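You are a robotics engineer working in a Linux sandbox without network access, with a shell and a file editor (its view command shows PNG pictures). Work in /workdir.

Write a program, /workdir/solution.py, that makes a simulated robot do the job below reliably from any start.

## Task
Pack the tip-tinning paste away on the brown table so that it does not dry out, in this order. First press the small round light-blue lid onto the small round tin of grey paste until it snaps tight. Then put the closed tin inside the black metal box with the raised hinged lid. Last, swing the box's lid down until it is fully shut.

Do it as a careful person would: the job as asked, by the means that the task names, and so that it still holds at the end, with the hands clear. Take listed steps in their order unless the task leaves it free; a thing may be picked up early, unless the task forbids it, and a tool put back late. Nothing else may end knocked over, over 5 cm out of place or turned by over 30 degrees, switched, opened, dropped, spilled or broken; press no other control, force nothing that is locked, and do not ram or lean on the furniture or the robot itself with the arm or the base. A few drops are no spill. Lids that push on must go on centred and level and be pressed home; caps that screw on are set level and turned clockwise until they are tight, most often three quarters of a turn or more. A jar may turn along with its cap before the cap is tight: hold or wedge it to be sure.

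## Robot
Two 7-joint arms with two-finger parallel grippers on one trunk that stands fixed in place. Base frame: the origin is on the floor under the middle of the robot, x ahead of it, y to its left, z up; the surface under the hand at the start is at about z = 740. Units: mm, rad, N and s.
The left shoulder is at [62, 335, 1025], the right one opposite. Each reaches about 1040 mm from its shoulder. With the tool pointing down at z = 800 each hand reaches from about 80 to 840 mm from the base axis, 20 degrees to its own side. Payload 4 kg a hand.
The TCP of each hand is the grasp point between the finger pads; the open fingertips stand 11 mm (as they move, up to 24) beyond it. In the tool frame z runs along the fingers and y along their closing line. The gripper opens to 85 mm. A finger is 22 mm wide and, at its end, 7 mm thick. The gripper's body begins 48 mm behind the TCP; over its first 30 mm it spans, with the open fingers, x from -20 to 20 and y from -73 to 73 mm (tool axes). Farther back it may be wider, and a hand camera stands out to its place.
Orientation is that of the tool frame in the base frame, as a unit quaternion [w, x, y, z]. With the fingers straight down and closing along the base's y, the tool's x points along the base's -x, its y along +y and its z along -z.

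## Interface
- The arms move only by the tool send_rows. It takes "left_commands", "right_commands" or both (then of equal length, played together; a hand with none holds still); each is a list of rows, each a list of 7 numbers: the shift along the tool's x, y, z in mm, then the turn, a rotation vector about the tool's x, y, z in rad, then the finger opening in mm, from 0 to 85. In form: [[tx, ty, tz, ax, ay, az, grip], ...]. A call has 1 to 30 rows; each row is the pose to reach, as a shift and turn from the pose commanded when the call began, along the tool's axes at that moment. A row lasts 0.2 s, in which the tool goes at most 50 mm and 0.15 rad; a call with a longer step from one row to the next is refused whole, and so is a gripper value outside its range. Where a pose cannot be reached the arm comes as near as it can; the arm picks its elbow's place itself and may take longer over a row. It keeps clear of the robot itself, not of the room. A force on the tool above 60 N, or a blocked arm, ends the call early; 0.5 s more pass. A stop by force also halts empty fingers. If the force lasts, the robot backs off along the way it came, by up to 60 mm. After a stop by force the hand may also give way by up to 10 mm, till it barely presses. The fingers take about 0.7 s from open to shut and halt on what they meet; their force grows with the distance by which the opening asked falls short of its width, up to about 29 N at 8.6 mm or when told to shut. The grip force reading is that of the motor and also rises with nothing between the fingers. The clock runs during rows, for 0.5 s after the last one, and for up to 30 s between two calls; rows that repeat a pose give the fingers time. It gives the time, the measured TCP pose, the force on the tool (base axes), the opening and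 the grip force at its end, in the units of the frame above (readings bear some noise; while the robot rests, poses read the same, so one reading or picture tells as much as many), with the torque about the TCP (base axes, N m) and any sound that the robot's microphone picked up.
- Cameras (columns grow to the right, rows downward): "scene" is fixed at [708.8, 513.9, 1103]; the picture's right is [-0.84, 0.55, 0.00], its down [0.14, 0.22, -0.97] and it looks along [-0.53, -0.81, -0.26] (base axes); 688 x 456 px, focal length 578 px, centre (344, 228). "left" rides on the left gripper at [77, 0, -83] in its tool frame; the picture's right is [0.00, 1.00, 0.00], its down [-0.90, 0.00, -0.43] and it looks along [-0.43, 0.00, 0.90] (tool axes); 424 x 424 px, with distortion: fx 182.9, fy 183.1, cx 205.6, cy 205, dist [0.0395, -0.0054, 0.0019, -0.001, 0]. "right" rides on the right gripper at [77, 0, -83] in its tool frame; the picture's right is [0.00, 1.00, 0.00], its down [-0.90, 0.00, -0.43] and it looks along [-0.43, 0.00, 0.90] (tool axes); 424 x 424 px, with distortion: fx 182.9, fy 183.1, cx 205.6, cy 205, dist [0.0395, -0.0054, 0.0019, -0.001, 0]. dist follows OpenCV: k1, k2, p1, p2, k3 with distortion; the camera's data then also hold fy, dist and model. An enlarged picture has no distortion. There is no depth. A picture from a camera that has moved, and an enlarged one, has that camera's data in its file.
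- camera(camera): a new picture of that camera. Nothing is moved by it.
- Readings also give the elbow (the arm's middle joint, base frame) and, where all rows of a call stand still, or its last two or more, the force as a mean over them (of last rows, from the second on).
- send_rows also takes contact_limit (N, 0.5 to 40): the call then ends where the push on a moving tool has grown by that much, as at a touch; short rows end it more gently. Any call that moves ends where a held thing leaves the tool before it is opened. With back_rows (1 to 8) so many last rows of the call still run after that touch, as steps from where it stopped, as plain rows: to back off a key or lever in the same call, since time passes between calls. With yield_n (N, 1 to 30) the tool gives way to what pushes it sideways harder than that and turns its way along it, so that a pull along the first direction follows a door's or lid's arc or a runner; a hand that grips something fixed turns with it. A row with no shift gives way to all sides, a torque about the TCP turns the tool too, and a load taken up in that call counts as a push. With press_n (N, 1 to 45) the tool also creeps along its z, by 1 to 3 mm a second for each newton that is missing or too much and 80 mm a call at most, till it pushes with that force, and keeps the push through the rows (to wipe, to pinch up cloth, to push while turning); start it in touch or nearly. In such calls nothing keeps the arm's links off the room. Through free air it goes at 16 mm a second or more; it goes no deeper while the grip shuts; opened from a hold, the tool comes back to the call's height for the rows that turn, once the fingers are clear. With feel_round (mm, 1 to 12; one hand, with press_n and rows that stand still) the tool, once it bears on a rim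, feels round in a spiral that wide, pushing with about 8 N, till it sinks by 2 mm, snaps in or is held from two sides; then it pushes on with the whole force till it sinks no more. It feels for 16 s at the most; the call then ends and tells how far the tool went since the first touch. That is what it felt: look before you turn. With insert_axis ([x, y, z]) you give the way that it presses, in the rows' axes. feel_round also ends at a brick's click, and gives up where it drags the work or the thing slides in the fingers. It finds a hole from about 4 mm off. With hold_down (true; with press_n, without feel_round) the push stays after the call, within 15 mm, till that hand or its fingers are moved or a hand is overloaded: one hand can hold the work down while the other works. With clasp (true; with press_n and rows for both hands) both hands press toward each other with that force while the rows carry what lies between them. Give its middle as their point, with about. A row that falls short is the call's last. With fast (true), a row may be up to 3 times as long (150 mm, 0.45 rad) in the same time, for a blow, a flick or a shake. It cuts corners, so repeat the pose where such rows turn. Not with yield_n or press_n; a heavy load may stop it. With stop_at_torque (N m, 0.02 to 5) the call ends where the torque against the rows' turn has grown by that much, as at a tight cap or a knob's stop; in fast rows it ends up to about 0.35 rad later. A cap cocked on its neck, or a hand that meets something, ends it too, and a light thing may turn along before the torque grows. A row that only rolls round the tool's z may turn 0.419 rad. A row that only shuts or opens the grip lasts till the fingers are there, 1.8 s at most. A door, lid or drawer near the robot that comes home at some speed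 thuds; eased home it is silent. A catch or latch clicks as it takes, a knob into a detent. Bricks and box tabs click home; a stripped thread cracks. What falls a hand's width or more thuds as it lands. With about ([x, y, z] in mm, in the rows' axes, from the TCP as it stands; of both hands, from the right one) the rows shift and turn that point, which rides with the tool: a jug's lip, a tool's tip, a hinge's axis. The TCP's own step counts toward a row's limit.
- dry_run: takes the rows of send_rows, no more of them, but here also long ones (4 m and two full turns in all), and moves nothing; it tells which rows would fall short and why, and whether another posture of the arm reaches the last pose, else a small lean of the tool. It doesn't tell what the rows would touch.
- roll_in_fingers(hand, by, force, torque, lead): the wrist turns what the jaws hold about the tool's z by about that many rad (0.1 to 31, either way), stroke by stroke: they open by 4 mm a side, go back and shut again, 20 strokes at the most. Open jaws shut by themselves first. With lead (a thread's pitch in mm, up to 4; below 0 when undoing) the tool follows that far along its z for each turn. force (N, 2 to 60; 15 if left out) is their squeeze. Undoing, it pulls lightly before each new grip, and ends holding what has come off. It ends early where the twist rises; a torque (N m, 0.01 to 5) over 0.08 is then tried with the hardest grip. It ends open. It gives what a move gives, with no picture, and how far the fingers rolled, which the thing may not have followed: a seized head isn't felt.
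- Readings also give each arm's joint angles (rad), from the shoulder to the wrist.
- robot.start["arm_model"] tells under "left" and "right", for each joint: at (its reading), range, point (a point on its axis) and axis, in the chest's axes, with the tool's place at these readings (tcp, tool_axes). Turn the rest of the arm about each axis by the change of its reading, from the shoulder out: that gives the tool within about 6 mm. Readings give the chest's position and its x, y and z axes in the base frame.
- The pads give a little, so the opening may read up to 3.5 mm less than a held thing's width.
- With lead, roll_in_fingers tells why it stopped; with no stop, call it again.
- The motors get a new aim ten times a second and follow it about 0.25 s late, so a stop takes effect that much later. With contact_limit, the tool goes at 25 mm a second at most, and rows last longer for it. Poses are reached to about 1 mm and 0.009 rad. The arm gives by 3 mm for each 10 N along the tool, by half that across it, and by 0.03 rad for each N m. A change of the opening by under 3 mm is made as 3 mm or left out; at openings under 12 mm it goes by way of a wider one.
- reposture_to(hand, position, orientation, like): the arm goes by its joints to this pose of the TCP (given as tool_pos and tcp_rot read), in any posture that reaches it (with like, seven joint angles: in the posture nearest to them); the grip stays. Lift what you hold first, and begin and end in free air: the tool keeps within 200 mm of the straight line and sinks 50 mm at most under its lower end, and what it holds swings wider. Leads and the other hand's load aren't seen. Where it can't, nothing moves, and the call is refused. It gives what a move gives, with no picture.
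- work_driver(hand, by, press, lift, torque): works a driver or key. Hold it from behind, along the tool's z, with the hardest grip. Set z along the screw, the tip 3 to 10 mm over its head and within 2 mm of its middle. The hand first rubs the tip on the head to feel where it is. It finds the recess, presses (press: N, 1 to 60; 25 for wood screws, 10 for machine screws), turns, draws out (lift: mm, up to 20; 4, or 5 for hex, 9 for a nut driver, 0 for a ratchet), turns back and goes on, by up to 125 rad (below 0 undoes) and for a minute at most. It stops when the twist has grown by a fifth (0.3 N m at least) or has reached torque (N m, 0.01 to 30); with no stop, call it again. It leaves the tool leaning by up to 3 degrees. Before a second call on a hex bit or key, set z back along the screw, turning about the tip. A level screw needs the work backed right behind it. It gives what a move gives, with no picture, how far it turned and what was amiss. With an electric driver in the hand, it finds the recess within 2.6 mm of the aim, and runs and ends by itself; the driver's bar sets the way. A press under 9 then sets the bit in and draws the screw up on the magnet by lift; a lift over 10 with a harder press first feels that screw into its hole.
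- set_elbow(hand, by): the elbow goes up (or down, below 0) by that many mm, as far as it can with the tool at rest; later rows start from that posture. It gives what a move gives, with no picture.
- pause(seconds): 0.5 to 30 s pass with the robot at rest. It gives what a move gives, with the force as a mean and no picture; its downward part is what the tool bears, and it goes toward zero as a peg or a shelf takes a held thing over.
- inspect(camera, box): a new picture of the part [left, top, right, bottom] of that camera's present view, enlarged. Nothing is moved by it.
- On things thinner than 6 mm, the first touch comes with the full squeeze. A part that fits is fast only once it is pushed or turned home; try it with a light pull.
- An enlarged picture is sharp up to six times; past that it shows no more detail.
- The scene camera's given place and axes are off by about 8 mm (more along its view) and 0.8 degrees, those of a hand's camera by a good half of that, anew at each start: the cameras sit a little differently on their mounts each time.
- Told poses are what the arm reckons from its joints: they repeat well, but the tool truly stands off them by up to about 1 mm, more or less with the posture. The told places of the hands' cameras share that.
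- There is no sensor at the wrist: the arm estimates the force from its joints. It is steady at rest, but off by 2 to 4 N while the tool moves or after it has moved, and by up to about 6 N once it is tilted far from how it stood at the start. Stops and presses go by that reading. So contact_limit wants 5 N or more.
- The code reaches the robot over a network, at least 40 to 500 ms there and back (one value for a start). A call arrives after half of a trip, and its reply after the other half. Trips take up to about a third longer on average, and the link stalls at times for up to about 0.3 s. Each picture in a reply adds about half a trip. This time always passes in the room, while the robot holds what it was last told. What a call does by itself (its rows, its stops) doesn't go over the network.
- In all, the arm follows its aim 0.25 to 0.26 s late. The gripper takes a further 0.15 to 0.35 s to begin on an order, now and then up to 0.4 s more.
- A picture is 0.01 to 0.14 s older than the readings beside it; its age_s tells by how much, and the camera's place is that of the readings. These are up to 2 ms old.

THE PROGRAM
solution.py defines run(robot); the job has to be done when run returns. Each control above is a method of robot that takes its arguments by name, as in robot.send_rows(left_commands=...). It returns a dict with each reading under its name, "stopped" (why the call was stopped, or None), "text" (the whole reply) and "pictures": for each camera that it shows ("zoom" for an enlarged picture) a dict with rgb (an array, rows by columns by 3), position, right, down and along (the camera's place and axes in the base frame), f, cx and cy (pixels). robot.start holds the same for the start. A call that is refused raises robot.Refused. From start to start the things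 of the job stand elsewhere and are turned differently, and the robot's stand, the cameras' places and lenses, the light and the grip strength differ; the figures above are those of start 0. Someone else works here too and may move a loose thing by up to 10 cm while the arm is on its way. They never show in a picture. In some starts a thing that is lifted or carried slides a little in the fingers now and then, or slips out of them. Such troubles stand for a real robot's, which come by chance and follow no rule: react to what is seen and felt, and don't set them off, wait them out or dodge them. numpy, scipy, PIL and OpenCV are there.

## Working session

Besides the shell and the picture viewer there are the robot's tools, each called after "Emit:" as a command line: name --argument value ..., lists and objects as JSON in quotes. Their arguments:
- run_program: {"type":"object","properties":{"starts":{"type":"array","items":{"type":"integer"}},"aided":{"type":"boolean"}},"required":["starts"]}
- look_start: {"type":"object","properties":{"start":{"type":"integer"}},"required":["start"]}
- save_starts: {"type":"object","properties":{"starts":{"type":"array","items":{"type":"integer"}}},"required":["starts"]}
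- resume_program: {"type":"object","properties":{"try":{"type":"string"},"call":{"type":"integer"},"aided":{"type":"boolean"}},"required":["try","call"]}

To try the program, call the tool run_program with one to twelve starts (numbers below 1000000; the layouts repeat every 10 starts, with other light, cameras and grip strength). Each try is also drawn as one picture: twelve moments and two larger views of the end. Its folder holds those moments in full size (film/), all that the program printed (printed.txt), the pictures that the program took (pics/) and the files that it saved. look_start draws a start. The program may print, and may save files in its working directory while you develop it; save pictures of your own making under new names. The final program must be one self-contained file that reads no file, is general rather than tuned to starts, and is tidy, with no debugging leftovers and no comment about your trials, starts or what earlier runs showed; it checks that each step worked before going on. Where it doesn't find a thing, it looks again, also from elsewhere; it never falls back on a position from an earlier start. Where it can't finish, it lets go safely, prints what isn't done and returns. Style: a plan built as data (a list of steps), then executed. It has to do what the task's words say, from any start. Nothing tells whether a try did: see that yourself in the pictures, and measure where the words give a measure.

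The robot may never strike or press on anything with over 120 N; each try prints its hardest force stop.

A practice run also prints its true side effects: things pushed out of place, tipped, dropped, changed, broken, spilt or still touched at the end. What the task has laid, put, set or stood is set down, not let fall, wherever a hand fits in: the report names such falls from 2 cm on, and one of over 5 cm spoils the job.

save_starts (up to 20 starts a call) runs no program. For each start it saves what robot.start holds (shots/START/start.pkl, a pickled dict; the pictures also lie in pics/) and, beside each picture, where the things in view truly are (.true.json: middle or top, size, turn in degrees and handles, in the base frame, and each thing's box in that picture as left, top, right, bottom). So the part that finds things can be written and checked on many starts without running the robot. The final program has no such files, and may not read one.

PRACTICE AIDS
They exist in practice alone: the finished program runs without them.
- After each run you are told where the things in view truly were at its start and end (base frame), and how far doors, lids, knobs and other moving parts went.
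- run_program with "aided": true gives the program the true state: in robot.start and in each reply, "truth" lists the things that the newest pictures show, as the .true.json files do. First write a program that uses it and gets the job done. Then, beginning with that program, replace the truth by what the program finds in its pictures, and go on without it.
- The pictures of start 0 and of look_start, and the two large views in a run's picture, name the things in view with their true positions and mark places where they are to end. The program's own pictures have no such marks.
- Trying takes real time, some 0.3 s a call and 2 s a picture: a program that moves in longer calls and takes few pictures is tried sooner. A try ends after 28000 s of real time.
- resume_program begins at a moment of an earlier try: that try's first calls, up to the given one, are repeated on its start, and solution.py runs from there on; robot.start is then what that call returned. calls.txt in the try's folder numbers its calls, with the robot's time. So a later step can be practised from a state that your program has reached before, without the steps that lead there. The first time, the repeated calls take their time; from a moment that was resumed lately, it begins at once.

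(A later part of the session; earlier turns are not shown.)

```bash
cd /workdir && cat src/g_arm.py src/h_job.py
```

```text
# ---------------------------------------------------------------- cameras and arms

class Camera:
    def __init__(self, robot, name, doubt):
        self.robot, self.name, self.doubt = robot, name, doubt
        self.mount_error = np.zeros(6)

    def view(self):
        return View(self.robot.camera(camera=self.name)["pictures"][self.name], self.mount_error)


class HandCamera(Camera):
    def __init__(self, robot, hand, readings):
        super().__init__(robot, hand, HAND_DOUBT)
        self.readings, self.checked = readings, False
        self.first_picture = robot.start["pictures"][hand]
        self.first_frame = tool_frame(robot.start, hand)

    def present_view(self):
        """The camera at its present place, without a new picture."""
        (origin, old_axes), (position, axes) = self.first_frame, tool_frame(self.readings, self.name)
        turn = axes @ old_axes.T
        picture = {**self.first_picture, **{key: turn @ self.first_picture[key] for key in ("right", "down", "along")}}
        picture["position"] = position + turn @ (self.first_picture["position"] - origin)
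        return View(picture, self.mount_error)

    def zoom(self, point, radius):
        view = self.present_view()
        pixels = view.project(point + radius * circle(12))
        half = np.clip(np.ptp(pixels, axis=0).max() / 2, 30, view.size.min() / 2)
        middle = np.clip((pixels.min(axis=0) + pixels.max(axis=0)) / 2, half, view.size - half)
        box = [int(value) for value in (*(middle - half), *(middle + half))]
        return View(self.robot.inspect(camera=self.name, box=box)["pictures"]["zoom"], self.mount_error)

    def sight(self, name, guess, reach=12.0):
        """Measure the lid or the tin near the guess; None if it isn't there."""
        reach, rise = (reach, 12.0) if self.checked else (24.0, 28.0)
        return SIGHT[name](self.zoom(guess, LID_RADIUS + reach + 3), guess, reach, rise)

    def check_mount(self, sightings, top_height):
        """Work out the mount error from sightings of one resting thing, taken at different yaws."""
        in_camera = [(s.top - s.view.position) @ s.view.axes.T for s in sightings]

        def misses(values):
            corrected = Rotation.from_rotvec(values[3:6]).apply(in_camera) + values[:3]
            tops = [s.view.told_position + point @ s.view.told_axes for s, point in zip(sightings, corrected)]
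            return np.array(tops) - (*values[6:], top_height)

        def residuals(values):
            return np.append(misses(values) / (0.3, 0.3, 1.0), values[:6] / HAND_DOUBT)

        values = least_squares(residuals, np.append(np.zeros(6), sightings[-1].top[:2]), x_scale="jac").x
        if np.abs(misses(values)[:, :2]).max() > 1.0 or np.abs(values[:6] / HAND_DOUBT).max() > 4.5:
            raise Trouble("the views from different sides don't agree")
        self.mount_error, self.doubt, self.checked = values[:6], CHECKED_HAND_DOUBT, True
        return np.append(values[6:], top_height)


class Arm:
    def __init__(self, robot, hand, readings):
        self.robot, self.hand, self.readings = robot, hand, readings
        self.camera = HandCamera(robot, hand, readings)
        self.opening = float(np.clip(self.read("gripper_width"), SHUT, WIDE_OPEN))
        self.lean, self.sounds = 0.0, ""
        self.aim, self.arrivals = tool_frame(readings, hand), 1

    def read(self, key):
        return self.readings[f"{self.hand}_{key}"]

    @property
    def pose(self):
        """The measured pose; the wrist joint tells how far the yaw has wound up."""
        position, axes = tool_frame(self.readings, self.hand)
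        wrist = self.read("joint angles")[6] * (-1 if self.hand == "left" else 1)
        pose = np.append(position, np.arctan2(axes[1, 0], axes[0, 0]))
        pose[3] += 2 * np.pi * np.round((wrist - wrist_angle(self.hand, pose)) / (2 * np.pi))
        return pose

    @property
    def holding(self):
        width = self.read("gripper_width")
        return self.opening == GRIP and abs(width - 2 * LID_RADIUS) < 6 and self.read("grasp_force") > 4

    def send(self, steps, **options):
        """Play shifts and turns at the present opening; gives the reason for an early stop, or None."""
        rows = [[*map(float, step), self.opening] for step in steps]
        reply = self.robot.send_rows(**{f"{self.hand}_commands": rows}, **options)
        self.readings.update(reply)
        self.sounds += f" {reply.get('heard') or ''}"
        return reply["stopped"]

    def follow(self, poses, **options):
        """Rows count from the commanded pose, which is best known as a mean over the last arrivals."""
        origin, axes = self.aim
        turns = Rotation.from_matrix([axes.T @ tool_axes(pose[3], self.lean) for pose in poses]).as_rotvec()
        stopped = self.send(np.column_stack([(poses[:, :3] - origin) @ axes, turns]), **options)
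        position, axes = tool_frame(self.readings, self.hand)
        goal, goal_axes = poses[-1, :3], tool_axes(poses[-1, 3], self.lean)
        self.arrivals = 1 if stopped or np.linalg.norm(position - goal) > 2 else min(self.arrivals + 1, 6)
        turn = Rotation.from_matrix(goal_axes.T @ axes).as_rotvec() / self.arrivals
        self.aim = goal + (position - goal) / self.arrivals, goal_axes @ Rotation.from_rotvec(turn).as_matrix()
        return stopped

    def move(self, waypoints, step, **options):
        poses = along(self.pose, waypoints, step)
        for first in range(0, len(poses), 20):
            stopped = self.follow(poses[first:first + 20], **options)
            if stopped:
                return stopped
        return None

    def go(self, *waypoints, step=40.0, **options):
        """Move through the waypoints and make sure that the hand got there."""
        for rest in (waypoints, waypoints[-1:]):
            stopped = self.move(rest, step, **options)
            if stopped:
                raise Trouble(f"the {self.hand} arm {stopped[:90]}")
            miss = self.pose - waypoints[-1]
            if np.linalg.norm(miss[:3]) < 2.5 and abs(miss[3]) < 0.04:
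                return
        raise Trouble(f"the {self.hand} hand doesn't reach {np.round(waypoints[-1][:3])}")

    def creep(self, *waypoints):
        """A slow move that ends in Trouble if the hand meets anything."""
        self.go(*waypoints, step=10.0, contact_limit=10)

    def above(self, z):
        pose = self.pose
        return pose_at(pose, z, pose[3])

    def rise(self, z):
        if self.pose[2] < z - 2.5:
            self.go(self.above(z))

    def fly(self, goal, safe_height):
        """Travel above everything on the table, unwinding the wrist first if it is near its limit."""
        self.rise(safe_height)
        pose = self.pose
        wrist = wrist_angle(self.hand, pose)
        if abs(wrist) > 2.4:
            pose[3] += np.clip(wrist, -1.9, 1.9) - wrist
        self.go(pose, goal)

    def touch(self, pose, step=2.0):
        """Go down toward the pose till something is felt; whether it was."""
        return bool(self.move([pose], step, contact_limit=6))

    def set_opening(self, opening):
        if abs(opening - self.opening) > 1:
            self.opening = opening
            self.send([np.zeros(6)])

    def set_lean(self, lean):
        pose = self.pose
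        while self.lean != lean:
            self.lean = float(np.clip(lean, self.lean - 0.12, self.lean + 0.12))
            self.follow(pose[None])

    def press_until(self, sound, forces):
        """Press down harder and harder till the sound is heard, and ease off; whether it was heard."""
        start, still = self.pose[2], [np.zeros(6)] * 6
        for force in forces:
            if sound in self.sounds or self.send(still, press_n=force) or self.pose[2] < start - 5:
                break
        self.send(still, press_n=4)
        self.aim, self.arrivals = tool_frame(self.readings, self.hand), 1
        return sound in self.sounds


# ---------------------------------------------------------------- the job

YAWS = np.radians(np.arange(-240.0, 240.0, 5.0))
CLOSED, STOWED, SHUT_AWAY = "the lid pressed onto the tin", "the closed tin put into the box", "the box shut"


class Job:
    """What is known about the table, and the skills from which the steps are made."""

    def __init__(self, robot):
        self.readings = dict(robot.start)
        self.arms = {hand: Arm(robot, hand, self.readings) for hand in HANDS}
        self.scene = Camera(robot, "scene", SCENE_DOUBT)
        self.arm = None                 # the arm at work
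        self.table = TABLE_GUESS
        self.box, self.box_doubt = None, np.inf
        self.tops = {}                  # the middle of the top of the "lid" and of the open "tin"
        self.free_spot = None           # near here a held thing can be put back
        self.hang = 0.0                 # how far the held thing's underside is below the TCP
        self.label_depth = None         # how far below the TCP its label was seen at that hang
        self.done = set()
        self.setbacks = []
        self.stuck = False              # the same setback has come twice in a row

    @property
    def hover(self):
        return self.table + HOVER

    @property
    def thickness(self):
        """The height of what the hand takes by the lid: the lid alone, or the closed tin."""
        return CLOSED_HEIGHT if CLOSED in self.done else LID_HEIGHT

    def resting_top(self, name, place):
        """The height of a thing's top if it lies flat at that place."""
        ground = self.table + (BOX_FLOOR if self.box and self.box.contains(place) else 0)
        return ground + (TIN_HEIGHT if name == "tin" else self.thickness)

    def is_raised(self, top):
        """Whether the lid, with its top there, lies on something."""
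        return top[2] > self.resting_top("lid", top) + 3

    def note_setback(self, trouble):
        print(f"setback: {trouble}")
        self.stuck = self.setbacks[-1:] == [str(trouble)]
        self.setbacks.append(str(trouble))

    # Looking.

    def look(self):
        cameras = [arm.camera for arm in self.arms.values()] + [self.scene]
        return {camera: camera.view() for camera in cameras}

    def locate_box(self, views, flaps=None):
        """Fit the box near its last place, else anywhere in reach; whether it was found."""
        spheres = robot_spheres(self.readings)
        views = [BoxView(view, spheres, camera.doubt) for camera, view in views.items()]
        old, fits = self.box, []
        flaps = np.radians(flaps or [100.0]) if flaps or not old else [old.flap]
        if old:
            kept = fit_box(views, old._replace(table=self.table))
            places = level_grid(old.middle * (1, 1, 0), 126, 14).reshape(-1, 3)
            guesses = search_box(views, places, old.facing + np.radians(np.arange(-45, 46, 15)), flaps, self.table)
            fits = [kept._replace(merit=kept.merit + 0.15)] + [fit_box(views, guess) for guess in guesses[:4]]
        if max((fit.merit for fit in fits), default=-1) < 0.15:
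            places = level_grid(np.array([480.0, 0.0, 0.0]), 560, 18).reshape(-1, 3)
            guesses = search_box(views, places[in_reach(places)], np.arange(24) * np.pi / 12, flaps, self.table)
            fits += [fit_box(views, guess) for guess in guesses[:10]]
        best = max(fits, key=lambda fit: fit.merit)
        if best.merit < 0.15:
            return False
        moved = not old or box_shift(old, best.box) > 4 * best.doubt
        if moved or best.doubt < 1.5 * self.box_doubt:
            self.box, self.box_doubt = best.box, best.doubt if moved else min(best.doubt, self.box_doubt)
            if best.doubt < 8:
                self.scene.mount_error = self.scene.mount_error - best.slips[-1]
                self.scene.doubt = CHECKED_SCENE_DOUBT
        return True

    def watch_box(self, flaps=None):
        """Look at the box again; whether it now stands elsewhere."""
        old = self.box
        if not self.locate_box(self.look(), flaps):
            raise Trouble("the box is out of sight")
        return box_shift(old, self.box) > 8

    def note(self, name, sighting, camera):
        """Only a checked camera from nearby tells a thing's height; else it is taken to lie flat."""
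        top, flat = sighting.top, self.resting_top(name, sighting.top)
        trusted = camera.checked and np.linalg.norm(top - sighting.view.position) < 380
        if not trusted or abs(top[2] - flat) < 3:
            top = sighting.view.on_plane(top, UP * flat)
        if name == "lid" or camera.checked or name not in self.tops or apart(top, self.tops[name]) > 25:
            self.tops[name] = top

    def locate_round_things(self, views, names):
        """Take a closer look at the likeliest spots in the hands' views; gives the names of the things found."""
        spots = []
        for camera, view in views.items():
            for score, place in round_spots(view, self.table) if names and camera is not self.scene else []:
                held = [view.on_plane(arm.pose[:3] - 18 * UP, place) for arm in self.arms.values() if arm.holding]
                if all(apart(place, lid) > 24 for lid in held):
                    spots.append((min(score, 1) + 0.5 * camera.checked, place, camera))
        found = {}
        for _, place, camera in sorted(spots, key=lambda spot: -spot[0])[:9]:
            if not names <= set(found) and all(apart(place, other) > 22 for other in found.values()):
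                name, sighting = identify(camera.zoom(place, 40), place)
                if sighting and name not in found:
                    found[name] = place
                    if name in names:
                        self.note(name, sighting, camera)
        return names & set(found)

    def survey(self, names, flaps=None):
        """Find the box and the named things; for what isn't seen, look again from elsewhere."""
        missing, first = {"box", *names}, len(self.setbacks) % len(LOOKOUTS)
        lookouts = [(None, None)] * (not self.stuck) + LOOKOUTS[first:] + LOOKOUTS[:first]
        self.stuck = False
        for hand, lookout in lookouts:
            if hand:
                self.use(hand).set_opening(WIDE_OPEN)
                self.arm.fly(np.array(lookout), self.hover)
            views = self.look()
            if "box" in missing and self.locate_box(views, flaps):
                missing.remove("box")
            missing -= self.locate_round_things(views, missing - {"box"})
            if missing == {"tin"} and self.is_raised(self.tops["lid"]):
                if "tin" not in self.tops or apart(*self.tops.values()) > 2 * LID_RADIUS:
                    self.tops["tin"] = self.tops["lid"] - UP * LID_HEIGHT
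                return
            if not missing:
                return
        raise Trouble("not found: the " + " and the ".join(sorted(missing)))

    def measure(self, name, reach=12.0):
        """Measure a thing from where the hand is."""
        sighting = self.arm.camera.sight(name, self.tops[name], reach)
        if not sighting:
            raise Trouble(f"the {name} is not where it was")
        self.tops[name] = sighting.top
        return sighting

    def check_camera(self, name):
        """With the hand over a thing, see it from three sides to learn how the hand's camera is mounted."""
        arm, start, height = self.arm, self.arm.pose, self.tops[name][2]
        if arm.camera.checked:
            return
        sightings, inward = [self.measure(name)], -np.sign(wrist_angle(arm.hand, start)) or 1
        for pose in start + np.outer([0.9, 1.8, -0.9, 2.7], [0, 0, 0, inward]):
            if in_range(arm.hand, pose):
                arm.go(pose)
                sightings += filter(None, [arm.camera.sight(name, self.tops[name])])
            if len(sightings) == 3:
                self.tops[name] = arm.camera.check_mount(sightings, height)
                return
        raise Trouble(f"the {name} doesn't show from three sides")

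    def check_hold(self):
        if not self.arm.holding:
            raise Trouble("the hand has lost its hold")

    def watch_hold(self):
        """See how the held thing sits, and follow it if it has slid down.

        Gives its label's middle from the TCP, in the tool's axes, and its tilt; None if the label doesn't show.
        """
        self.check_hold()
        position, axes = tool_frame(self.readings, self.arm.hand)
        guess = position - UP * (self.hang - self.thickness)
        sighting = fit_ring(self.arm.camera.zoom(guess, 30), LABEL_EDGE, guess, 10, 8, TILTS)
        if sighting.seen < 0.6:
            return None
        offset = (sighting.top - position) @ axes
        if self.label_depth is None:
            self.label_depth = offset[2]
        elif abs(offset[2] - self.label_depth) > 1:
            self.hang, self.label_depth = self.hang + offset[2] - self.label_depth, offset[2]
        return offset, tilt_of(-sighting.normal @ axes)

    # Moving.

    def use(self, hand):
        """Work with that hand; the other one gets out of the way and watches."""
        other = self.arms["right" if hand == "left" else "left"]
        parking = np.array(PARKING[other.hand])
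        if np.abs(other.pose - parking).max() > 3:
            other.fly(parking, self.hover)
            other.set_opening(WIDE_OPEN)
        self.arm = self.arms[hand]
        return self.arm

    def hand_for(self, first, then):
        """The hand that best reaches both places, and at any rate the first; don't change lightly."""

        def awkwardness(hand):
            worst = strain(hand, [first, then]).max()
            return strain(hand, first) > 1, worst > 1, worst - 0.1 * (self.arms[hand] is self.arm)

        return min(HANDS, key=awkwardness)

    def choose(self, options, spheres, blocks, near_yaw, penalty=0.0):
        """Of some options, each a set of poses for the hand, the one with most room and ease."""
        hand = self.arm.hand
        room = room_for(hand, options, spheres, blocks)
        twist = np.maximum(np.abs(wrist_angle(hand, options)).max(axis=1) - np.radians(125), 0)
        cost = penalty + 2 * np.abs(options[:, 0, 3] - near_yaw) + 20 * twist - np.minimum(room, 30)
        if room.max() < TIGHTEST:
            raise Trouble("the hand has no room there")
        return options[np.where(room < min(room.max(), TIGHT), np.inf, cost).argmin()]

    def columns(self, places, lowest, yaws=YAWS):
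        """For each place and yaw, the poses on the way down to it."""
        heights = np.append(np.arange(lowest, self.hover - 40, 15), self.hover - 40)
        return np.array([[pose_at(place, z, yaw) for z in heights] for place in places for yaw in yaws])

    def ways_to_grip(self, yaws=YAWS):
        """The options, the hand's shape and the obstacles for getting the fingers down beside the lid."""
        options = self.columns([self.tops["lid"]], self.table + fingertip(AROUND), yaws)
        return options, hand_spheres(AROUND), self.box.obstacles()

    def ways_to_seat(self):
        """The same for stopping short of the tin with the lid in hand, and then lowering it onto the tin."""
        tin, low = self.tops["tin"], self.table + GRIP_HEIGHT
        peeks = [[pose_at(tin - PEEK * heading(yaw), low + CARRY_LIFT, yaw)] for yaw in YAWS]
        options = np.concatenate([peeks, self.columns([tin], low + TIN_HEIGHT - 3)], axis=1)
        return options, hand_spheres(RELEASE, holding=True), self.box.obstacles()

    def ways_to_draw(self, name):
        """The same for leaning the hand, getting down at some distance and going in level to the thing."""
        top, low = self.tops[name], self.table + GRIP_HEIGHT
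        options = []
        for yaw in YAWS[top[0] + DRAW * np.cos(YAWS) > min(top[0], NEAR_EDGE)]:
            inward = [pose_at(top + out * heading(yaw), low, yaw) for out in np.linspace(DRAW, 4.5, 6)]
            options.append(np.vstack([self.columns([inward[0]], low, [yaw])[0], inward]))
        blocks = self.box.obstacles()
        for other in set(self.tops) - {name} if CLOSED not in self.done else ():
            if apart(self.tops[other], top) > 2 * LID_RADIUS:
                blocks.append((self.tops[other], np.eye(3), np.full(3, LID_RADIUS)))
        return np.array(options), hand_spheres(AROUND, holding=True, lean=LEAN), blocks

    def draw_out(self, name):
        """Slide a thing away from the flap, with the hand leaning so that it gets there."""
        arm = self.arm
        way = self.choose(*self.ways_to_draw(name), arm.pose[3])
        arm.fly(pose_at(way[0], self.hover, way[0, 3]), self.hover)
        arm.set_opening(AROUND)
        self.check_camera(name)
        self.measure(name, reach=16)
        self.watch_box()
        way = self.choose(*self.ways_to_draw(name), way[0, 3])
        outside, inside, yaw = way[0], way[-1], way[0, 3]
        arm.go(pose_at(outside, self.hover, yaw))
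        arm.set_lean(LEAN)
        arm.creep(pose_at(outside, outside[2] + 12, yaw))
        if not arm.touch(pose_at(outside, outside[2] - 14, yaw)):
            raise Trouble("the fingers didn't find the table")
        outside[2] = inside[2] = arm.pose[2] + 4
        arm.go(outside)
        try:
            arm.creep(inside)
            arm.set_opening(GRIP)
        finally:
            arm.move([outside], 10.0, contact_limit=15)
            arm.set_opening(AROUND)
        self.tops[name] = np.append(outside[:2], self.tops[name][2])
        self.clear_hands()
        self.measure(name, reach=16)

    def grip_yaw(self, near_yaw, normal=UP, yaws=YAWS):
        """A yaw at which the fingers get down beside the lid, close across its slope and miss the open tin."""
        top, across = self.tops["lid"], np.zeros(3)
        if tilt_of(normal) > np.radians(4):
            across = normal
        elif CLOSED not in self.done and 3 < apart(top, self.tops["tin"]) < 60:
            across = self.tops["tin"] - top
        askew = 80 * np.abs(np.sin(yaws - np.arctan2(across[1], across[0]))) * across.any()
        return self.choose(*self.ways_to_grip(yaws), near_yaw, askew)[0, 3]

    def reach_for_lid(self, near_yaw):
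        """Bring the open fingers close above the lid, looking on the way; gives the last sighting and the yaw."""
        arm = self.arm
        near_yaw += (0.0, 1.0, -1.0)[len(self.setbacks) % 3]     # another view and another hold after a setback
        arm.fly(pose_at(self.tops["lid"], self.hover, self.grip_yaw(near_yaw)), self.hover)
        arm.set_opening(AROUND)
        self.check_camera("lid")
        lid = self.measure("lid", reach=16)
        self.watch_box()
        yaw = self.grip_yaw(near_yaw, lid.normal)
        arm.go(pose_at(lid.top, self.hover, yaw))
        arm.creep(arm.above(self.table + CLOSE_UP))
        self.watch_box()
        return self.measure("lid"), self.grip_yaw(yaw, yaws=np.array([yaw]))

    def pick_up(self, near_yaw):
        """Grip the lid, or the closed tin by its lid, with the fingertips just off the table; whether it lay flat."""
        arm = self.arm
        lid, yaw = self.reach_for_lid(near_yaw)
        top, tips = lid.top, fingertip(AROUND)
        arm.creep(pose_at(top, self.table + CLOSE_UP, yaw), pose_at(top, self.table + tips + 14, yaw))
        felt = arm.touch(pose_at(top, self.table + tips - 14, yaw))
        ground = arm.pose[2] - tips
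        if not felt or ground > top[2] - self.thickness + 3:
            raise Trouble("the fingers didn't come down beside the lid")
        if not self.box.contains(top):
            self.table = ground
        raised = self.is_raised(top)
        bottom = max(top[2] - self.thickness - 2, ground) if raised else ground
        arm.go(pose_at(top, bottom + GRIP_HEIGHT, yaw))
        if apart(self.measure("lid", reach=6).top, arm.pose) > 3.5:
            raise Trouble("the lid is off the middle between the fingers")
        arm.sounds = ""
        arm.set_opening(GRIP)
        self.hang, self.label_depth, self.free_spot = arm.pose[2] - bottom, None, top
        self.watch_hold()
        return not raised

    def carry_path(self, goal):
        """Poses to the goal's place and yaw: low over the table, and higher only where they must cross the box."""
        start, spheres, blocks = self.arm.pose, hand_spheres(2 * LID_RADIUS, holding=True), self.box.obstacles()
        low = self.table + self.hang + CARRY_LIFT
        crossing = self.box.contains(start[:3]) or self.box.contains(goal[:3])
        z = self.table + self.hang + WALL_LIFT if crossing else low
        ends = pose_at(start, z, start[3]), pose_at(goal, z, goal[3])
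        near_edge = min(start[0], goal[0], self.box.x - BOX_DEPTH / 2)
        route = low_route(self.arm.hand, *ends, spheres, blocks[:1] if crossing else blocks, near_edge)
        if route is None:
            return along(start, [*(pose_at(end, self.hover, end[3]) for end in ends), ends[1]], 20)
        path = np.vstack([ends[0], along(ends[0], route, 20)])
        lowered = path * (1, 1, 0, 1) + (0, 0, low, 0)
        count = 0 if self.box.contains(start[:3]) else np.cumprod(clearance(lowered, spheres, blocks) > 15).sum()
        return np.vstack([lowered[:count], path[max(count - 1, 0):]])

    def carry(self, find_goal):
        """Carry the held thing in short legs, and plan anew when it has slid or the box has been moved."""
        path = self.carry_path(find_goal())
        for _ in range(25):
            self.arm.go(*path[:9], step=21)
            hang = self.hang
            self.watch_hold()
            path = self.carry_path(find_goal()) if self.watch_box() or self.hang > hang else path[9:]
            if not len(path):
                return
        raise Trouble("the box doesn't stay in one place")

    def hand_over_if_far(self, destination):
        """Where this arm can't reach the destination, the thing is to be left where both arms reach it."""
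        if strain(self.arm.hand, destination) > 1:
            self.free_spot = HANDOVER
            raise Trouble("the other arm has to take over")

    def lower_and_release(self, ground):
        arm, contact = self.arm, ground + self.hang
        arm.creep(arm.above(min(contact + 11, arm.pose[2])))
        felt = arm.touch(arm.above(contact - 10))
        self.check_hold()
        if not felt:
            raise Trouble("nothing bears the held thing")
        arm.set_opening(RELEASE)
        self.tops["lid"] = np.append(arm.pose[:2], ground + self.thickness)
        arm.rise(self.hover)

    def put_back(self):
        """Set the held thing down near the free spot, clear of the box and the open tin."""

        def spot():
            places = level_grid(self.free_spot, 90, 30).reshape(-1, 3)
            free = (distance_to([self.box.body_block()], places) > 35) & (places[:, 0] > self.free_spot[0] - 1)
            if CLOSED not in self.done:
                free &= apart(places, self.tops["tin"]) > 55
            if not free.any():
                raise Trouble("there is no free spot on the table")
            options = self.columns(places[free], self.table + self.hang)
            detour = np.abs(options[:, 0, :2] - self.free_spot[:2]) @ (0.4, 0.3)
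            spheres = hand_spheres(RELEASE, holding=True)
            return self.choose(options, spheres, self.box.obstacles(), self.arm.pose[3], detour)[0]

        self.carry(spot)
        self.lower_and_release(self.table)

    def clear_hands(self):
        """Leave nothing in the fingers, and raise the hand upright."""
        arm = self.arm
        if arm is None:
            return
        if arm.holding:
            try:
                self.put_back()
            except Trouble as trouble:
                print(f"setback while putting it back: {trouble}")
                if arm.holding:
                    arm.touch(arm.above(self.table + self.hang - 10))
        if arm.opening == GRIP:
            arm.set_opening(RELEASE)
        arm.rise(self.hover)
        arm.set_lean(0.0)
```

```bash
cd /workdir && cat src/i_steps.py; cat mk.sh; cat src/z_log.py
```

```text
# ---------------------------------------------------------------- the steps

# The lid sinks over the tin's rim only within about a millimetre. These aims, in the tool's x and y,
# are tried in turn; they lean away from the camera, as the rim's glint seems nearer than the rim.
SEAT_AIMS = [(-0.6, -0.1), (-1.1, -0.1), (-0.1, -0.1), (-0.6, -0.6), (-0.6, 0.4)]
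SNAP_FORCES = (12, 17, 22, 28, 36, 45)
LATCH_FORCES = (6, 9, 13, 18, 25, 34, 45)


def find_lid_and_tin(job):
    job.survey({"lid", "tin"})


def make_room(job, name, partner, ways):
    """Draw a thing out if it lies too near to the flap for the upright hand."""
    hand = job.hand_for(job.tops[name], partner)
    for _ in range(2):
        upright, leaned = (room_for(hand, *option).max() for option in (ways(), job.ways_to_draw(name)))
        if upright < TIGHT and leaned >= TIGHTEST:
            job.use(hand)
            job.draw_out(name)


def make_room_at_tin(job):
    make_room(job, "tin", job.tops["lid"], job.ways_to_seat)


def pick_up_lid(job):
    make_room(job, "lid", job.tops["tin"], job.ways_to_grip)
    arm = job.use(job.hand_for(job.tops["lid"], job.tops["tin"]))
    if not job.pick_up(arm.pose[3]):
        raise Trouble("the lid has to be laid flat and taken anew")


def bring_lid_to_tin(job):
    """Stop just short of the tin, so that the camera sees it past the held lid."""
    arm = job.arm
    for _ in range(3):
        job.hand_over_if_far(job.tops["tin"])
        job.carry(lambda: job.choose(*job.ways_to_seat(), arm.pose[3])[0])
        tin = arm.camera.sight("tin", job.tops["tin"], reach=18)
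        if tin:
            job.tops["tin"] = job.free_spot = tin.top
            return
        if not job.locate_round_things(job.look(), {"tin"}):
            break
    raise Trouble("the tin is not where it was")


def seat_lid(job):
    """Lower the lid centred onto the tin; if it stands on the rim, lift it, look again and aim anew."""
    arm, yaw = job.arm, job.arm.pose[3]
    for aim in SEAT_AIMS:
        height = job.table + job.hang + CARRY_LIFT
        peek = pose_at(job.tops["tin"] - PEEK * heading(yaw), height, yaw)
        if apart(peek, arm.pose) > 8:
            arm.go(arm.above(height), peek, step=15)
        hold = job.watch_hold()
        if not hold or abs(hold[0][0]) > 5 or hold[1] > np.radians(2.5):
            raise Trouble("the lid doesn't sit straight in the fingers")
        offset, rim = hold[0], job.table + job.hang + TIN_HEIGHT
        tin = job.measure("tin")
        place = tin.view.on_plane(tin.top, UP * (rim - offset[2] - LID_HEIGHT)) + tool_axes(yaw) @ ((*aim, 0) - offset)
        arm.go(pose_at(place, height, yaw), step=15)
        arm.creep(pose_at(place, rim + 3.5, yaw))
        felt = arm.touch(pose_at(place, rim - 6, yaw), step=1.0)
        job.check_hold()
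        if felt and arm.pose[2] < rim - 0.7:
            return
    raise Trouble("the lid doesn't find the tin")


def snap_lid(job):
    """Press while the lid is held; if it slides up between the fingers, press on its middle with their tips."""
    arm, seat = job.arm, job.arm.pose
    if arm.press_until("snap", SNAP_FORCES):
        job.done.add(CLOSED)
    elif arm.holding and arm.pose[2] > seat[2] - 2:
        raise Trouble("the lid doesn't snap")
    arm.set_opening(RELEASE)
    job.tops["lid"] = np.append(arm.pose[:2], job.table + CLOSED_HEIGHT)
    arm.go(arm.above(job.table + CLOSE_UP), step=15)
    if CLOSED not in job.done:
        top, home = level_lid(job), job.table + CLOSED_HEIGHT + fingertip(SHUT)
        arm.set_opening(SHUT)
        arm.creep(pose_at(top, job.table + CLOSE_UP, seat[3]), pose_at(top, home + 10, seat[3]))
        if not (arm.touch(pose_at(top, home - 2, seat[3]), step=1.0) and arm.press_until("snap", SNAP_FORCES)):
            raise Trouble("the lid doesn't snap")
        job.done.add(CLOSED)
        arm.go(arm.above(job.table + CLOSE_UP), step=15)
        arm.set_opening(RELEASE)


def level_lid(job):
    """Look at the lid on the tin; gives the middle of its top."""
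    lid = job.measure("lid")
    if tilt_of(lid.normal) > np.radians(5) or lid.top[2] < job.table + TIN_HEIGHT:
        job.done.discard(CLOSED)
        raise Trouble("the lid doesn't lie level on the tin")
    return lid.top


def find_closed_tin(job):
    job.survey({"lid"})


def spot_in_box(job):
    """The pose for setting the tin down in the box, with room to the walls and the flap."""
    box = job.box
    places = [box.middle + box.front * ahead + box.side * aside for ahead in (0, 8, 16) for aside in (-14, 0, 14)]
    options = job.columns(places, job.table + BOX_FLOOR + fingertip(RELEASE) + 2)
    off_middle = 0.15 * apart(options[:, 0], box.middle)
    return job.choose(options, hand_spheres(RELEASE, holding=True), box.obstacles(), job.arm.pose[3], off_middle)[0]


def pick_up_tin(job):
    if not job.box.contains(job.tops["lid"]):
        make_room(job, "lid", job.box.middle, job.ways_to_grip)
        arm = job.use(job.hand_for(job.tops["lid"], job.box.middle))
        job.pick_up(spot_in_box(job)[3] if strain(arm.hand, job.box.middle) < 1 else arm.pose[3])


def set_tin_into_box(job):
    if job.arm.holding:
        job.hand_over_if_far(job.box.middle + job.box.front * 8)
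        job.carry(lambda: spot_in_box(job))
        job.lower_and_release(job.table + BOX_FLOOR)


def check_tin_in_box(job):
    top = job.tops["lid"]
    if apart(job.arm.pose, top) > 20:
        arm = job.use(job.hand_for(top, top))
        options = np.array([[pose_at(top, job.hover, yaw)] for yaw in YAWS])
        arm.fly(job.choose(options, hand_spheres(SHUT), [], arm.pose[3])[0], job.hover)
        job.check_camera("lid")
    job.watch_box()
    top = job.measure("lid", reach=16).top
    if not job.box.contains(top) or top[2] > job.table + BOX_HEIGHT - 8:
        raise Trouble("the tin is not in the box")


def swing_poses(box, yaw):
    """The fingertips' way: down behind the flap, then round the hinge till the flap lies on its catch."""
    angles = np.append(np.arange(box.flap + 0.1, 0.2, -0.09), 0.17)
    arc = [box.hinge + box.front * (85 * np.cos(a) - 11) + UP * (85 * np.sin(a) + fingertip(SHUT)) for a in angles]
    behind = arc[0] - box.front * 14 * np.sin(angles[0]) + UP * 14 * max(np.cos(angles[0]), 0)
    return np.array([pose_at(point, point[2], yaw) for point in (behind, *arc)])


def swing_flap(job):
    job.survey(set(), flaps=[100.0, 65.0, 30.0, 0.0])
    way = swing_poses(job.box, 0.0)
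    if strain(job.arm.hand, way).max() > 1:
        job.use(job.hand_for(way[0], way[-1]))
    arm = job.arm
    arm.set_opening(SHUT)
    for _ in range(4):
        options = np.array([swing_poses(job.box, yaw) for yaw in YAWS])
        askew = 20 * np.abs(np.sin(YAWS - job.box.facing))
        way = job.choose(options, hand_spheres(SHUT), [], arm.pose[3], askew)
        arm.fly(pose_at(way[0], job.hover, way[0, 3]), job.hover)
        if job.watch_box():
            continue
        arm.creep(way[0])
        if not job.watch_box():
            arm.go(*way[1:], step=10)
            return
    raise Trouble("the box doesn't stay in one place")


def latch_flap(job):
    arm = job.arm
    job.watch_box(flaps=[0.0, 30.0, 65.0, 100.0])
    box, yaw = job.box, arm.pose[3]
    if box.flap > np.radians(25):
        raise Trouble("the box's lid is still up")
    spot, home = box.hinge + box.front * 80, box.hinge[2] + FLAP_THICKNESS + fingertip(SHUT)
    arm.creep(pose_at(spot, arm.pose[2], yaw))
    if not arm.touch(pose_at(spot, home - 4, yaw)):
        raise Trouble("the fingers have missed the box's lid")
    clicked = arm.press_until("click", LATCH_FORCES)
    if arm.pose[2] > home + (2.5 if clicked else 1.0):
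        raise Trouble("the box's lid doesn't latch")


# Each stage is a goal and the steps that lead to it. After a setback the stage begins again.
PLAN = [
    (CLOSED, [find_lid_and_tin, make_room_at_tin, pick_up_lid, bring_lid_to_tin, seat_lid, snap_lid, level_lid]),
    (STOWED, [find_closed_tin, pick_up_tin, set_tin_into_box, check_tin_in_box]),
    (SHUT_AWAY, [swing_flap, latch_flap]),
]
MOST_SETBACKS = 20


def run(robot):
    job = Job(robot)
    for goal, steps in PLAN:
        while goal not in job.done and len(job.setbacks) < MOST_SETBACKS:
            try:
                job.clear_hands()
                for step in steps:
                    step(job)
                job.done.add(goal)
            except (Trouble, robot.Refused) as trouble:
                job.note_setback(trouble)
    try:
        job.clear_hands()
    except (Trouble, robot.Refused) as trouble:
        print(f"the hand could not be cleared: {trouble}")
    for goal, _ in PLAN:
        print(f"done: {goal}" if goal in job.done else f"NOT done: {goal}")
cd /workdir; cat src/[a-i]_*.py > solution.py; if [ "$1" != final ]; then cat src/z_log.py >> solution.py; fi; if [ -n "$2" ]; then cat $2 >> solution.py; fi; python3 -m pyflakes solution.py 2>/dev/null; python3 -c "import ast;ast.parse(open('solution.py').read())"; wc -l solution.py


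import traceback as _tb, time as _time
_LOG = open('log.txt', 'w')
def _log(*a): print(*a, file=_LOG, flush=True)
def _f(v):
    if isinstance(v, Sighting): return f'S({_f(v.top)} r{v.ring.radius} seen {v.seen:.2f} tilt {np.degrees(np.arccos(min(v.normal[2],1))):.1f})'
    if isinstance(v, Box): return f'Box({v.x:.1f},{v.y:.1f},{np.degrees(v.facing):.1f},{np.degrees(v.flap):.1f})'
    if isinstance(v, np.ndarray): return str(np.round(v, 2).tolist()) if v.size < 9 else f'<{v.shape} {np.round(v.reshape(-1,v.shape[-1])[0],2).tolist()}>'
    if isinstance(v, (tuple, list)): return '(' + ', '.join(_f(x) for x in v) + ')'
    if isinstance(v, float): return f'{v:.3f}'
    return str(v)
_send = Arm.send
def _s(self, steps, **o):
    r = _send(self, steps, **o); p = self.pose
    _log(f"  {self.hand[0]} t={self.readings['t']} n={len(steps)} {o or ''} p={_f(p[:3])} yaw={np.degrees(p[3]):.0f} Fz={self.read('ft_force')[2]} w={self.read('gripper_width')} g={self.read('grasp_force')} {'ELY %d' % self.read('elbow')[1] if self.read('elbow')[1] > 390 else ''} {self.sounds.strip()} {'touch' if r and 'as was asked' in r else (r or '')[:200]}")
    return r
Arm.send = _s
def _wrap(owner, name, extra=None):
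    fn = getattr(owner, name) if owner else globals()[name]
    def w(*a, **k):
        try: r = fn(*a, **k)
        except Trouble as e: _log(f'{name} TROUBLE {e}'); raise
        _log(f'{name} -> {_f(r)}', extra(*a) if extra else ''); return r
    setattr(owner, name, w) if owner else globals().__setitem__(name, w)
_wrap(None, 'identify', lambda v, g: _f(g))
_wrap(HandCamera, 'sight', lambda c, n, *a: n); _wrap(HandCamera, 'check_mount', lambda c, *a: _f(c.mount_error))
_wrap(Job, 'watch_hold', lambda j: f'hang {j.hang:.1f}'); _wrap(Job, 'locate_box', lambda j, *a: f'{_f(j.box)} doubt {j.box_doubt:.1f} merits {sorted(np.round(_M,2).tolist())[::-1][:5]} {_M.clear() or ""}')
_M = []; _fit = fit_box
def fit_box(*a):
    r = _fit(*a); _M.append(r.merit); return r
_choose = Job.choose
def _c(self, options, spheres, blocks, *a):
    r = _choose(self, options, spheres, blocks, *a); _log('choose', _f(r[0]), 'room', _f(clearance(r, spheres, blocks).min())); return r
Job.choose = _c
def _step(fn):
    def w(job):
        _log('==', fn.__name__)
        try: fn(job)
        except Exception as e: _log('!!', fn.__name__, repr(e), [f.name for f in _tb.extract_tb(e.__traceback__) if f.name not in ('w','_c')][1:]); raise
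    return w
PLAN = [(g, [_step(s) for s in steps]) for g, steps in PLAN]
```

```bash
cd /workdir && cat exp/faults.py; ls runs/013; cat ana.py; python3 ana.py 013 | head -120
```

```text
_BOXES = [(481,-155),(460,-21),(373,-258),(513,25),(512,-300),(393,-284),(379,-241),(517,-276),(637,62),(420,-299)]
_S = {}
def _faults(job):
    if 'f' not in _S and job.box is not None:
        k = int(np.argmin([np.hypot(job.box.x - x, job.box.y - y) for x, y in _BOXES]))
        _S['f'] = list(_TABLE.get(k, [])); print('FAULTS', _S['f'])
    return _S.get('f', [])
def _due(job, name):
    f = _faults(job)
    if f and f[0][0] == name:
        x = f.pop(0); _log('FAULT', x); return x
def _drop(job):
    a = job.arm; a.set_opening(40.0); a.set_opening(GRIP); job.check_hold()
def _before(name, job):
    arm = job.arm
    x = _due(job, name)
    if not x: return
    kind = x[1]
    if kind == 'drop_on_tin':
        yaw = arm.pose[3]; arm.go(pose_at(job.tops['tin'] + tool_axes(yaw) @ (*x[2], 0), arm.pose[2] - x[3], yaw), step=15); _drop(job)
    elif kind == 'drop': _drop(job)
    elif kind == 'shift': job.tops[x[2]] = job.tops[x[2]] + (*x[3], 0)
    elif kind == 'stuck': job.stuck = True
    elif kind == 'draw':
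        job.use(job.hand_for(job.tops[x[2]], job.tops['lid'])); job.draw_out(x[2])
    elif kind == 'handover':
        job.free_spot = HANDOVER; raise Trouble('forced hand-over')
    elif kind == 'noslip':
        orig = arm.press_until
        def once(sound, forces):
            arm.press_until = orig; arm.set_opening(40.0); return False
        arm.press_until = once
    elif kind == 'drop_box':
        job.carry(lambda: spot_in_box(job)); b = job.box; p = arm.pose
        arm.go(pose_at(b.middle + b.front * x[2][0] + b.side * x[2][1], p[2], p[3]), step=15); _drop(job)
    elif kind == 'half_swing':
        swing_flap.__globals__['_HALF'] = x[2]
    elif kind == 'reach':
        globals()['REACH'] = (230.0, x[2])
_HALF = None
_go = Arm.go
def _go2(self, *w, **o):
    global _HALF
    if _HALF and len(w) > 12 and o.get('step') == 10 and self.opening == SHUT:
        n, _HALF = _HALF, None
        _go(self, *w[:n], **o); raise Trouble('forced half swing')
    return _go(self, *w, **o)
Arm.go = _go2
def _inj(fn, name):
    def w(job):
        _before(name, job); fn(job)
    return w
PLAN = [(g, [_inj(s, s.__closure__[0].cell_contents.__name__) for s in steps]) for g, steps in PLAN]
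import sys,glob,re
for d in sorted(sum((glob.glob('runs/'+a+'*') for a in sys.argv[1:]),[])):
    L=open(d+'/log.txt').read().split('\n'); T='\n'.join(L)
    step='';seats=[];merit=[];seen=[];rooms=[];snap='';grip=None;none=0;hold=0;latch=''
    for l in L:
        if l.startswith('=='): step=l[3:]
        m=re.search(r'p=\[[-\d.]+, [-\d.]+, ([\d.]+)\]',l); z=float(m[1]) if m else None
        if step=='pick_up_lid' and m: grip=z
        if step=='seat_lid' and l.endswith('touch'): seats.append(round(z-grip,1))
        if step=='snap_lid' and 'snap' in l and 'press_n' in l and not snap: snap=re.search(r"press_n': (\d+)",l)[1]
        if step=='latch_flap' and m and 'click' in l and not latch: latch=f"{z}@"+(re.search(r"press_n': (\d+)",l) or [0,'t'])[1]
        if l.startswith('locate_box'): merit.append(float(re.search(r'merits \[([-\d.]+)',l)[1]))
        if l.startswith('sight ->'):
            m=re.search(r'seen ([\d.]+)',l)
            if m: seen.append((float(m[1]),l.split()[-1]))
            else: none+=1
        if l.startswith('watch_hold -> None'): hold+=1
        if l.startswith('choose') and 'inf' not in l: rooms.append(float(l.split()[-1]))
    ely=max(map(int,re.findall(r'ELY (\d+)',T)),default=0)
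    print(d[5:],'seat',seats,'snap',snap,'latch',latch,'merit',min(merit,default=0),'seen',min(seen,default=0),'none',none,hold,'room',round(min(rooms,default=0),1),'ely',ely)
    for l in L:
        if l.startswith('!!'): print('     ',l[:200])
013_start100 seat [8.2] snap 22 latch 808.3@9 merit 0.29 seen (1.0, 'lid') none 0 0 room 6.6 ely 0
      !! pick_up_lid Trouble('the lid has to be laid flat and taken anew') []
013_start101 seat [8.4] snap 17 latch 811.7@t merit 0.32 seen (0.92, 'lid') none 0 0 room 7.8 ely 0
      !! pick_up_lid Trouble('the lid has to be laid flat and taken anew') []
013_start102 seat [7.9] snap 28 latch 808.7@13 merit 0.24 seen (1.0, 'lid') none 0 0 room 8.9 ely 0
      !! pick_up_lid Trouble('the lid has to be laid flat and taken anew') []
013_start103 seat [8.0] snap 22 latch 808.6@9 merit 0.47 seen (0.93, 'lid') none 0 0 room 7.4 ely 0
013_start104 seat [9.6, 8.1, 8.2] snap 22 latch 810.4@t merit 0.33 seen (0.97, 'tin') none 0 0 room 8.3 ely 397
      !! snap_lid Trouble("the lid doesn't snap") []
      !! pick_up_lid Trouble('the lid has to be laid flat and taken anew') []
013_start105 seat [7.9] snap 28 latch  merit 0.21 seen (1.0, 'lid') none 4 0 room 8.1 ely 409
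      !! find_closed_tin Trouble('not found: the lid') ['survey']
      !! find_closed_tin Trouble('not found: the lid') ['survey']
      !! find_closed_tin Trouble('not found: the lid') ['survey']
      !! pick_up_tin Trouble('the lid is not where it was') ['pick_up', 'reach_for_lid', 'measure']
      !! pick_up_tin Trouble('the lid is not where it was') ['pick_up', 'reach_for_lid', 'measure']
      !! find_closed_tin Trouble('not found: the lid') ['survey']
      !! find_closed_tin Trouble('not found: the lid') ['survey']
      !! find_closed_tin Trouble('not found: the lid') ['survey']
      !! find_closed_tin Trouble('not found: the lid') ['survey']
      !! find_closed_tin Trouble('not found: the lid') ['survey']
      !! check_tin_in_box Trouble('the lid is not where it was') ['measure']
      !! find_closed_tin Trouble('not found: the lid') ['survey']
      !! find_closed_tin Trouble('not found: the lid') ['survey']
      !! find_closed_tin Trouble('not found: the lid') ['survey']
      !! find_closed_tin Trouble('not found: the lid') ['survey']
      !! find_closed_tin Trouble('not found: the lid') ['survey']
      !! find_closed_tin Trouble('not found: the lid') ['survey']
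      !! find_closed_tin Trouble('not found: the lid') ['survey']
      !! find_closed_tin Trouble('not found: the lid') ['survey']
013_start106 seat [8.2] snap 22 latch 808.9@t merit 0.16 seen (1.0, 'lid') none 1 0 room 8.5 ely 0
      !! pick_up_lid Trouble('the lid is not where it was') ['pick_up', 'reach_for_lid', 'check_camera', 'measure']
      !! swing_flap Trouble('forced half swing') ['_go2']
013_start107 seat [8.0] snap 28 latch 809.3@t merit -0.25 seen (0.9, 'tin') none 0 0 room 8.8 ely 0
      !! swing_flap Trouble('forced half swing') ['_go2']
      !! latch_flap Trouble("the fingers have missed the box's lid") []
      !! latch_flap Trouble("the fingers have missed the box's lid") []
      !! swing_flap Trouble('the box is out of sight') ['watch_box']
      !! swing_flap Trouble('the box is out of sight') ['watch_box']
      !! latch_flap Trouble("the fingers have missed the box's lid") []
      !! latch_flap Trouble("the fingers have missed the box's lid") []
      !! swing_flap Trouble('the box is out of sight') ['watch_box']
013_start109 seat [8.2] snap 22 latch 808.9@t merit 0.4 seen (0.97, 'tin') none 0 0 room 8.1 ely 403ls: cannot access 'runs/013': No such file or directory
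```

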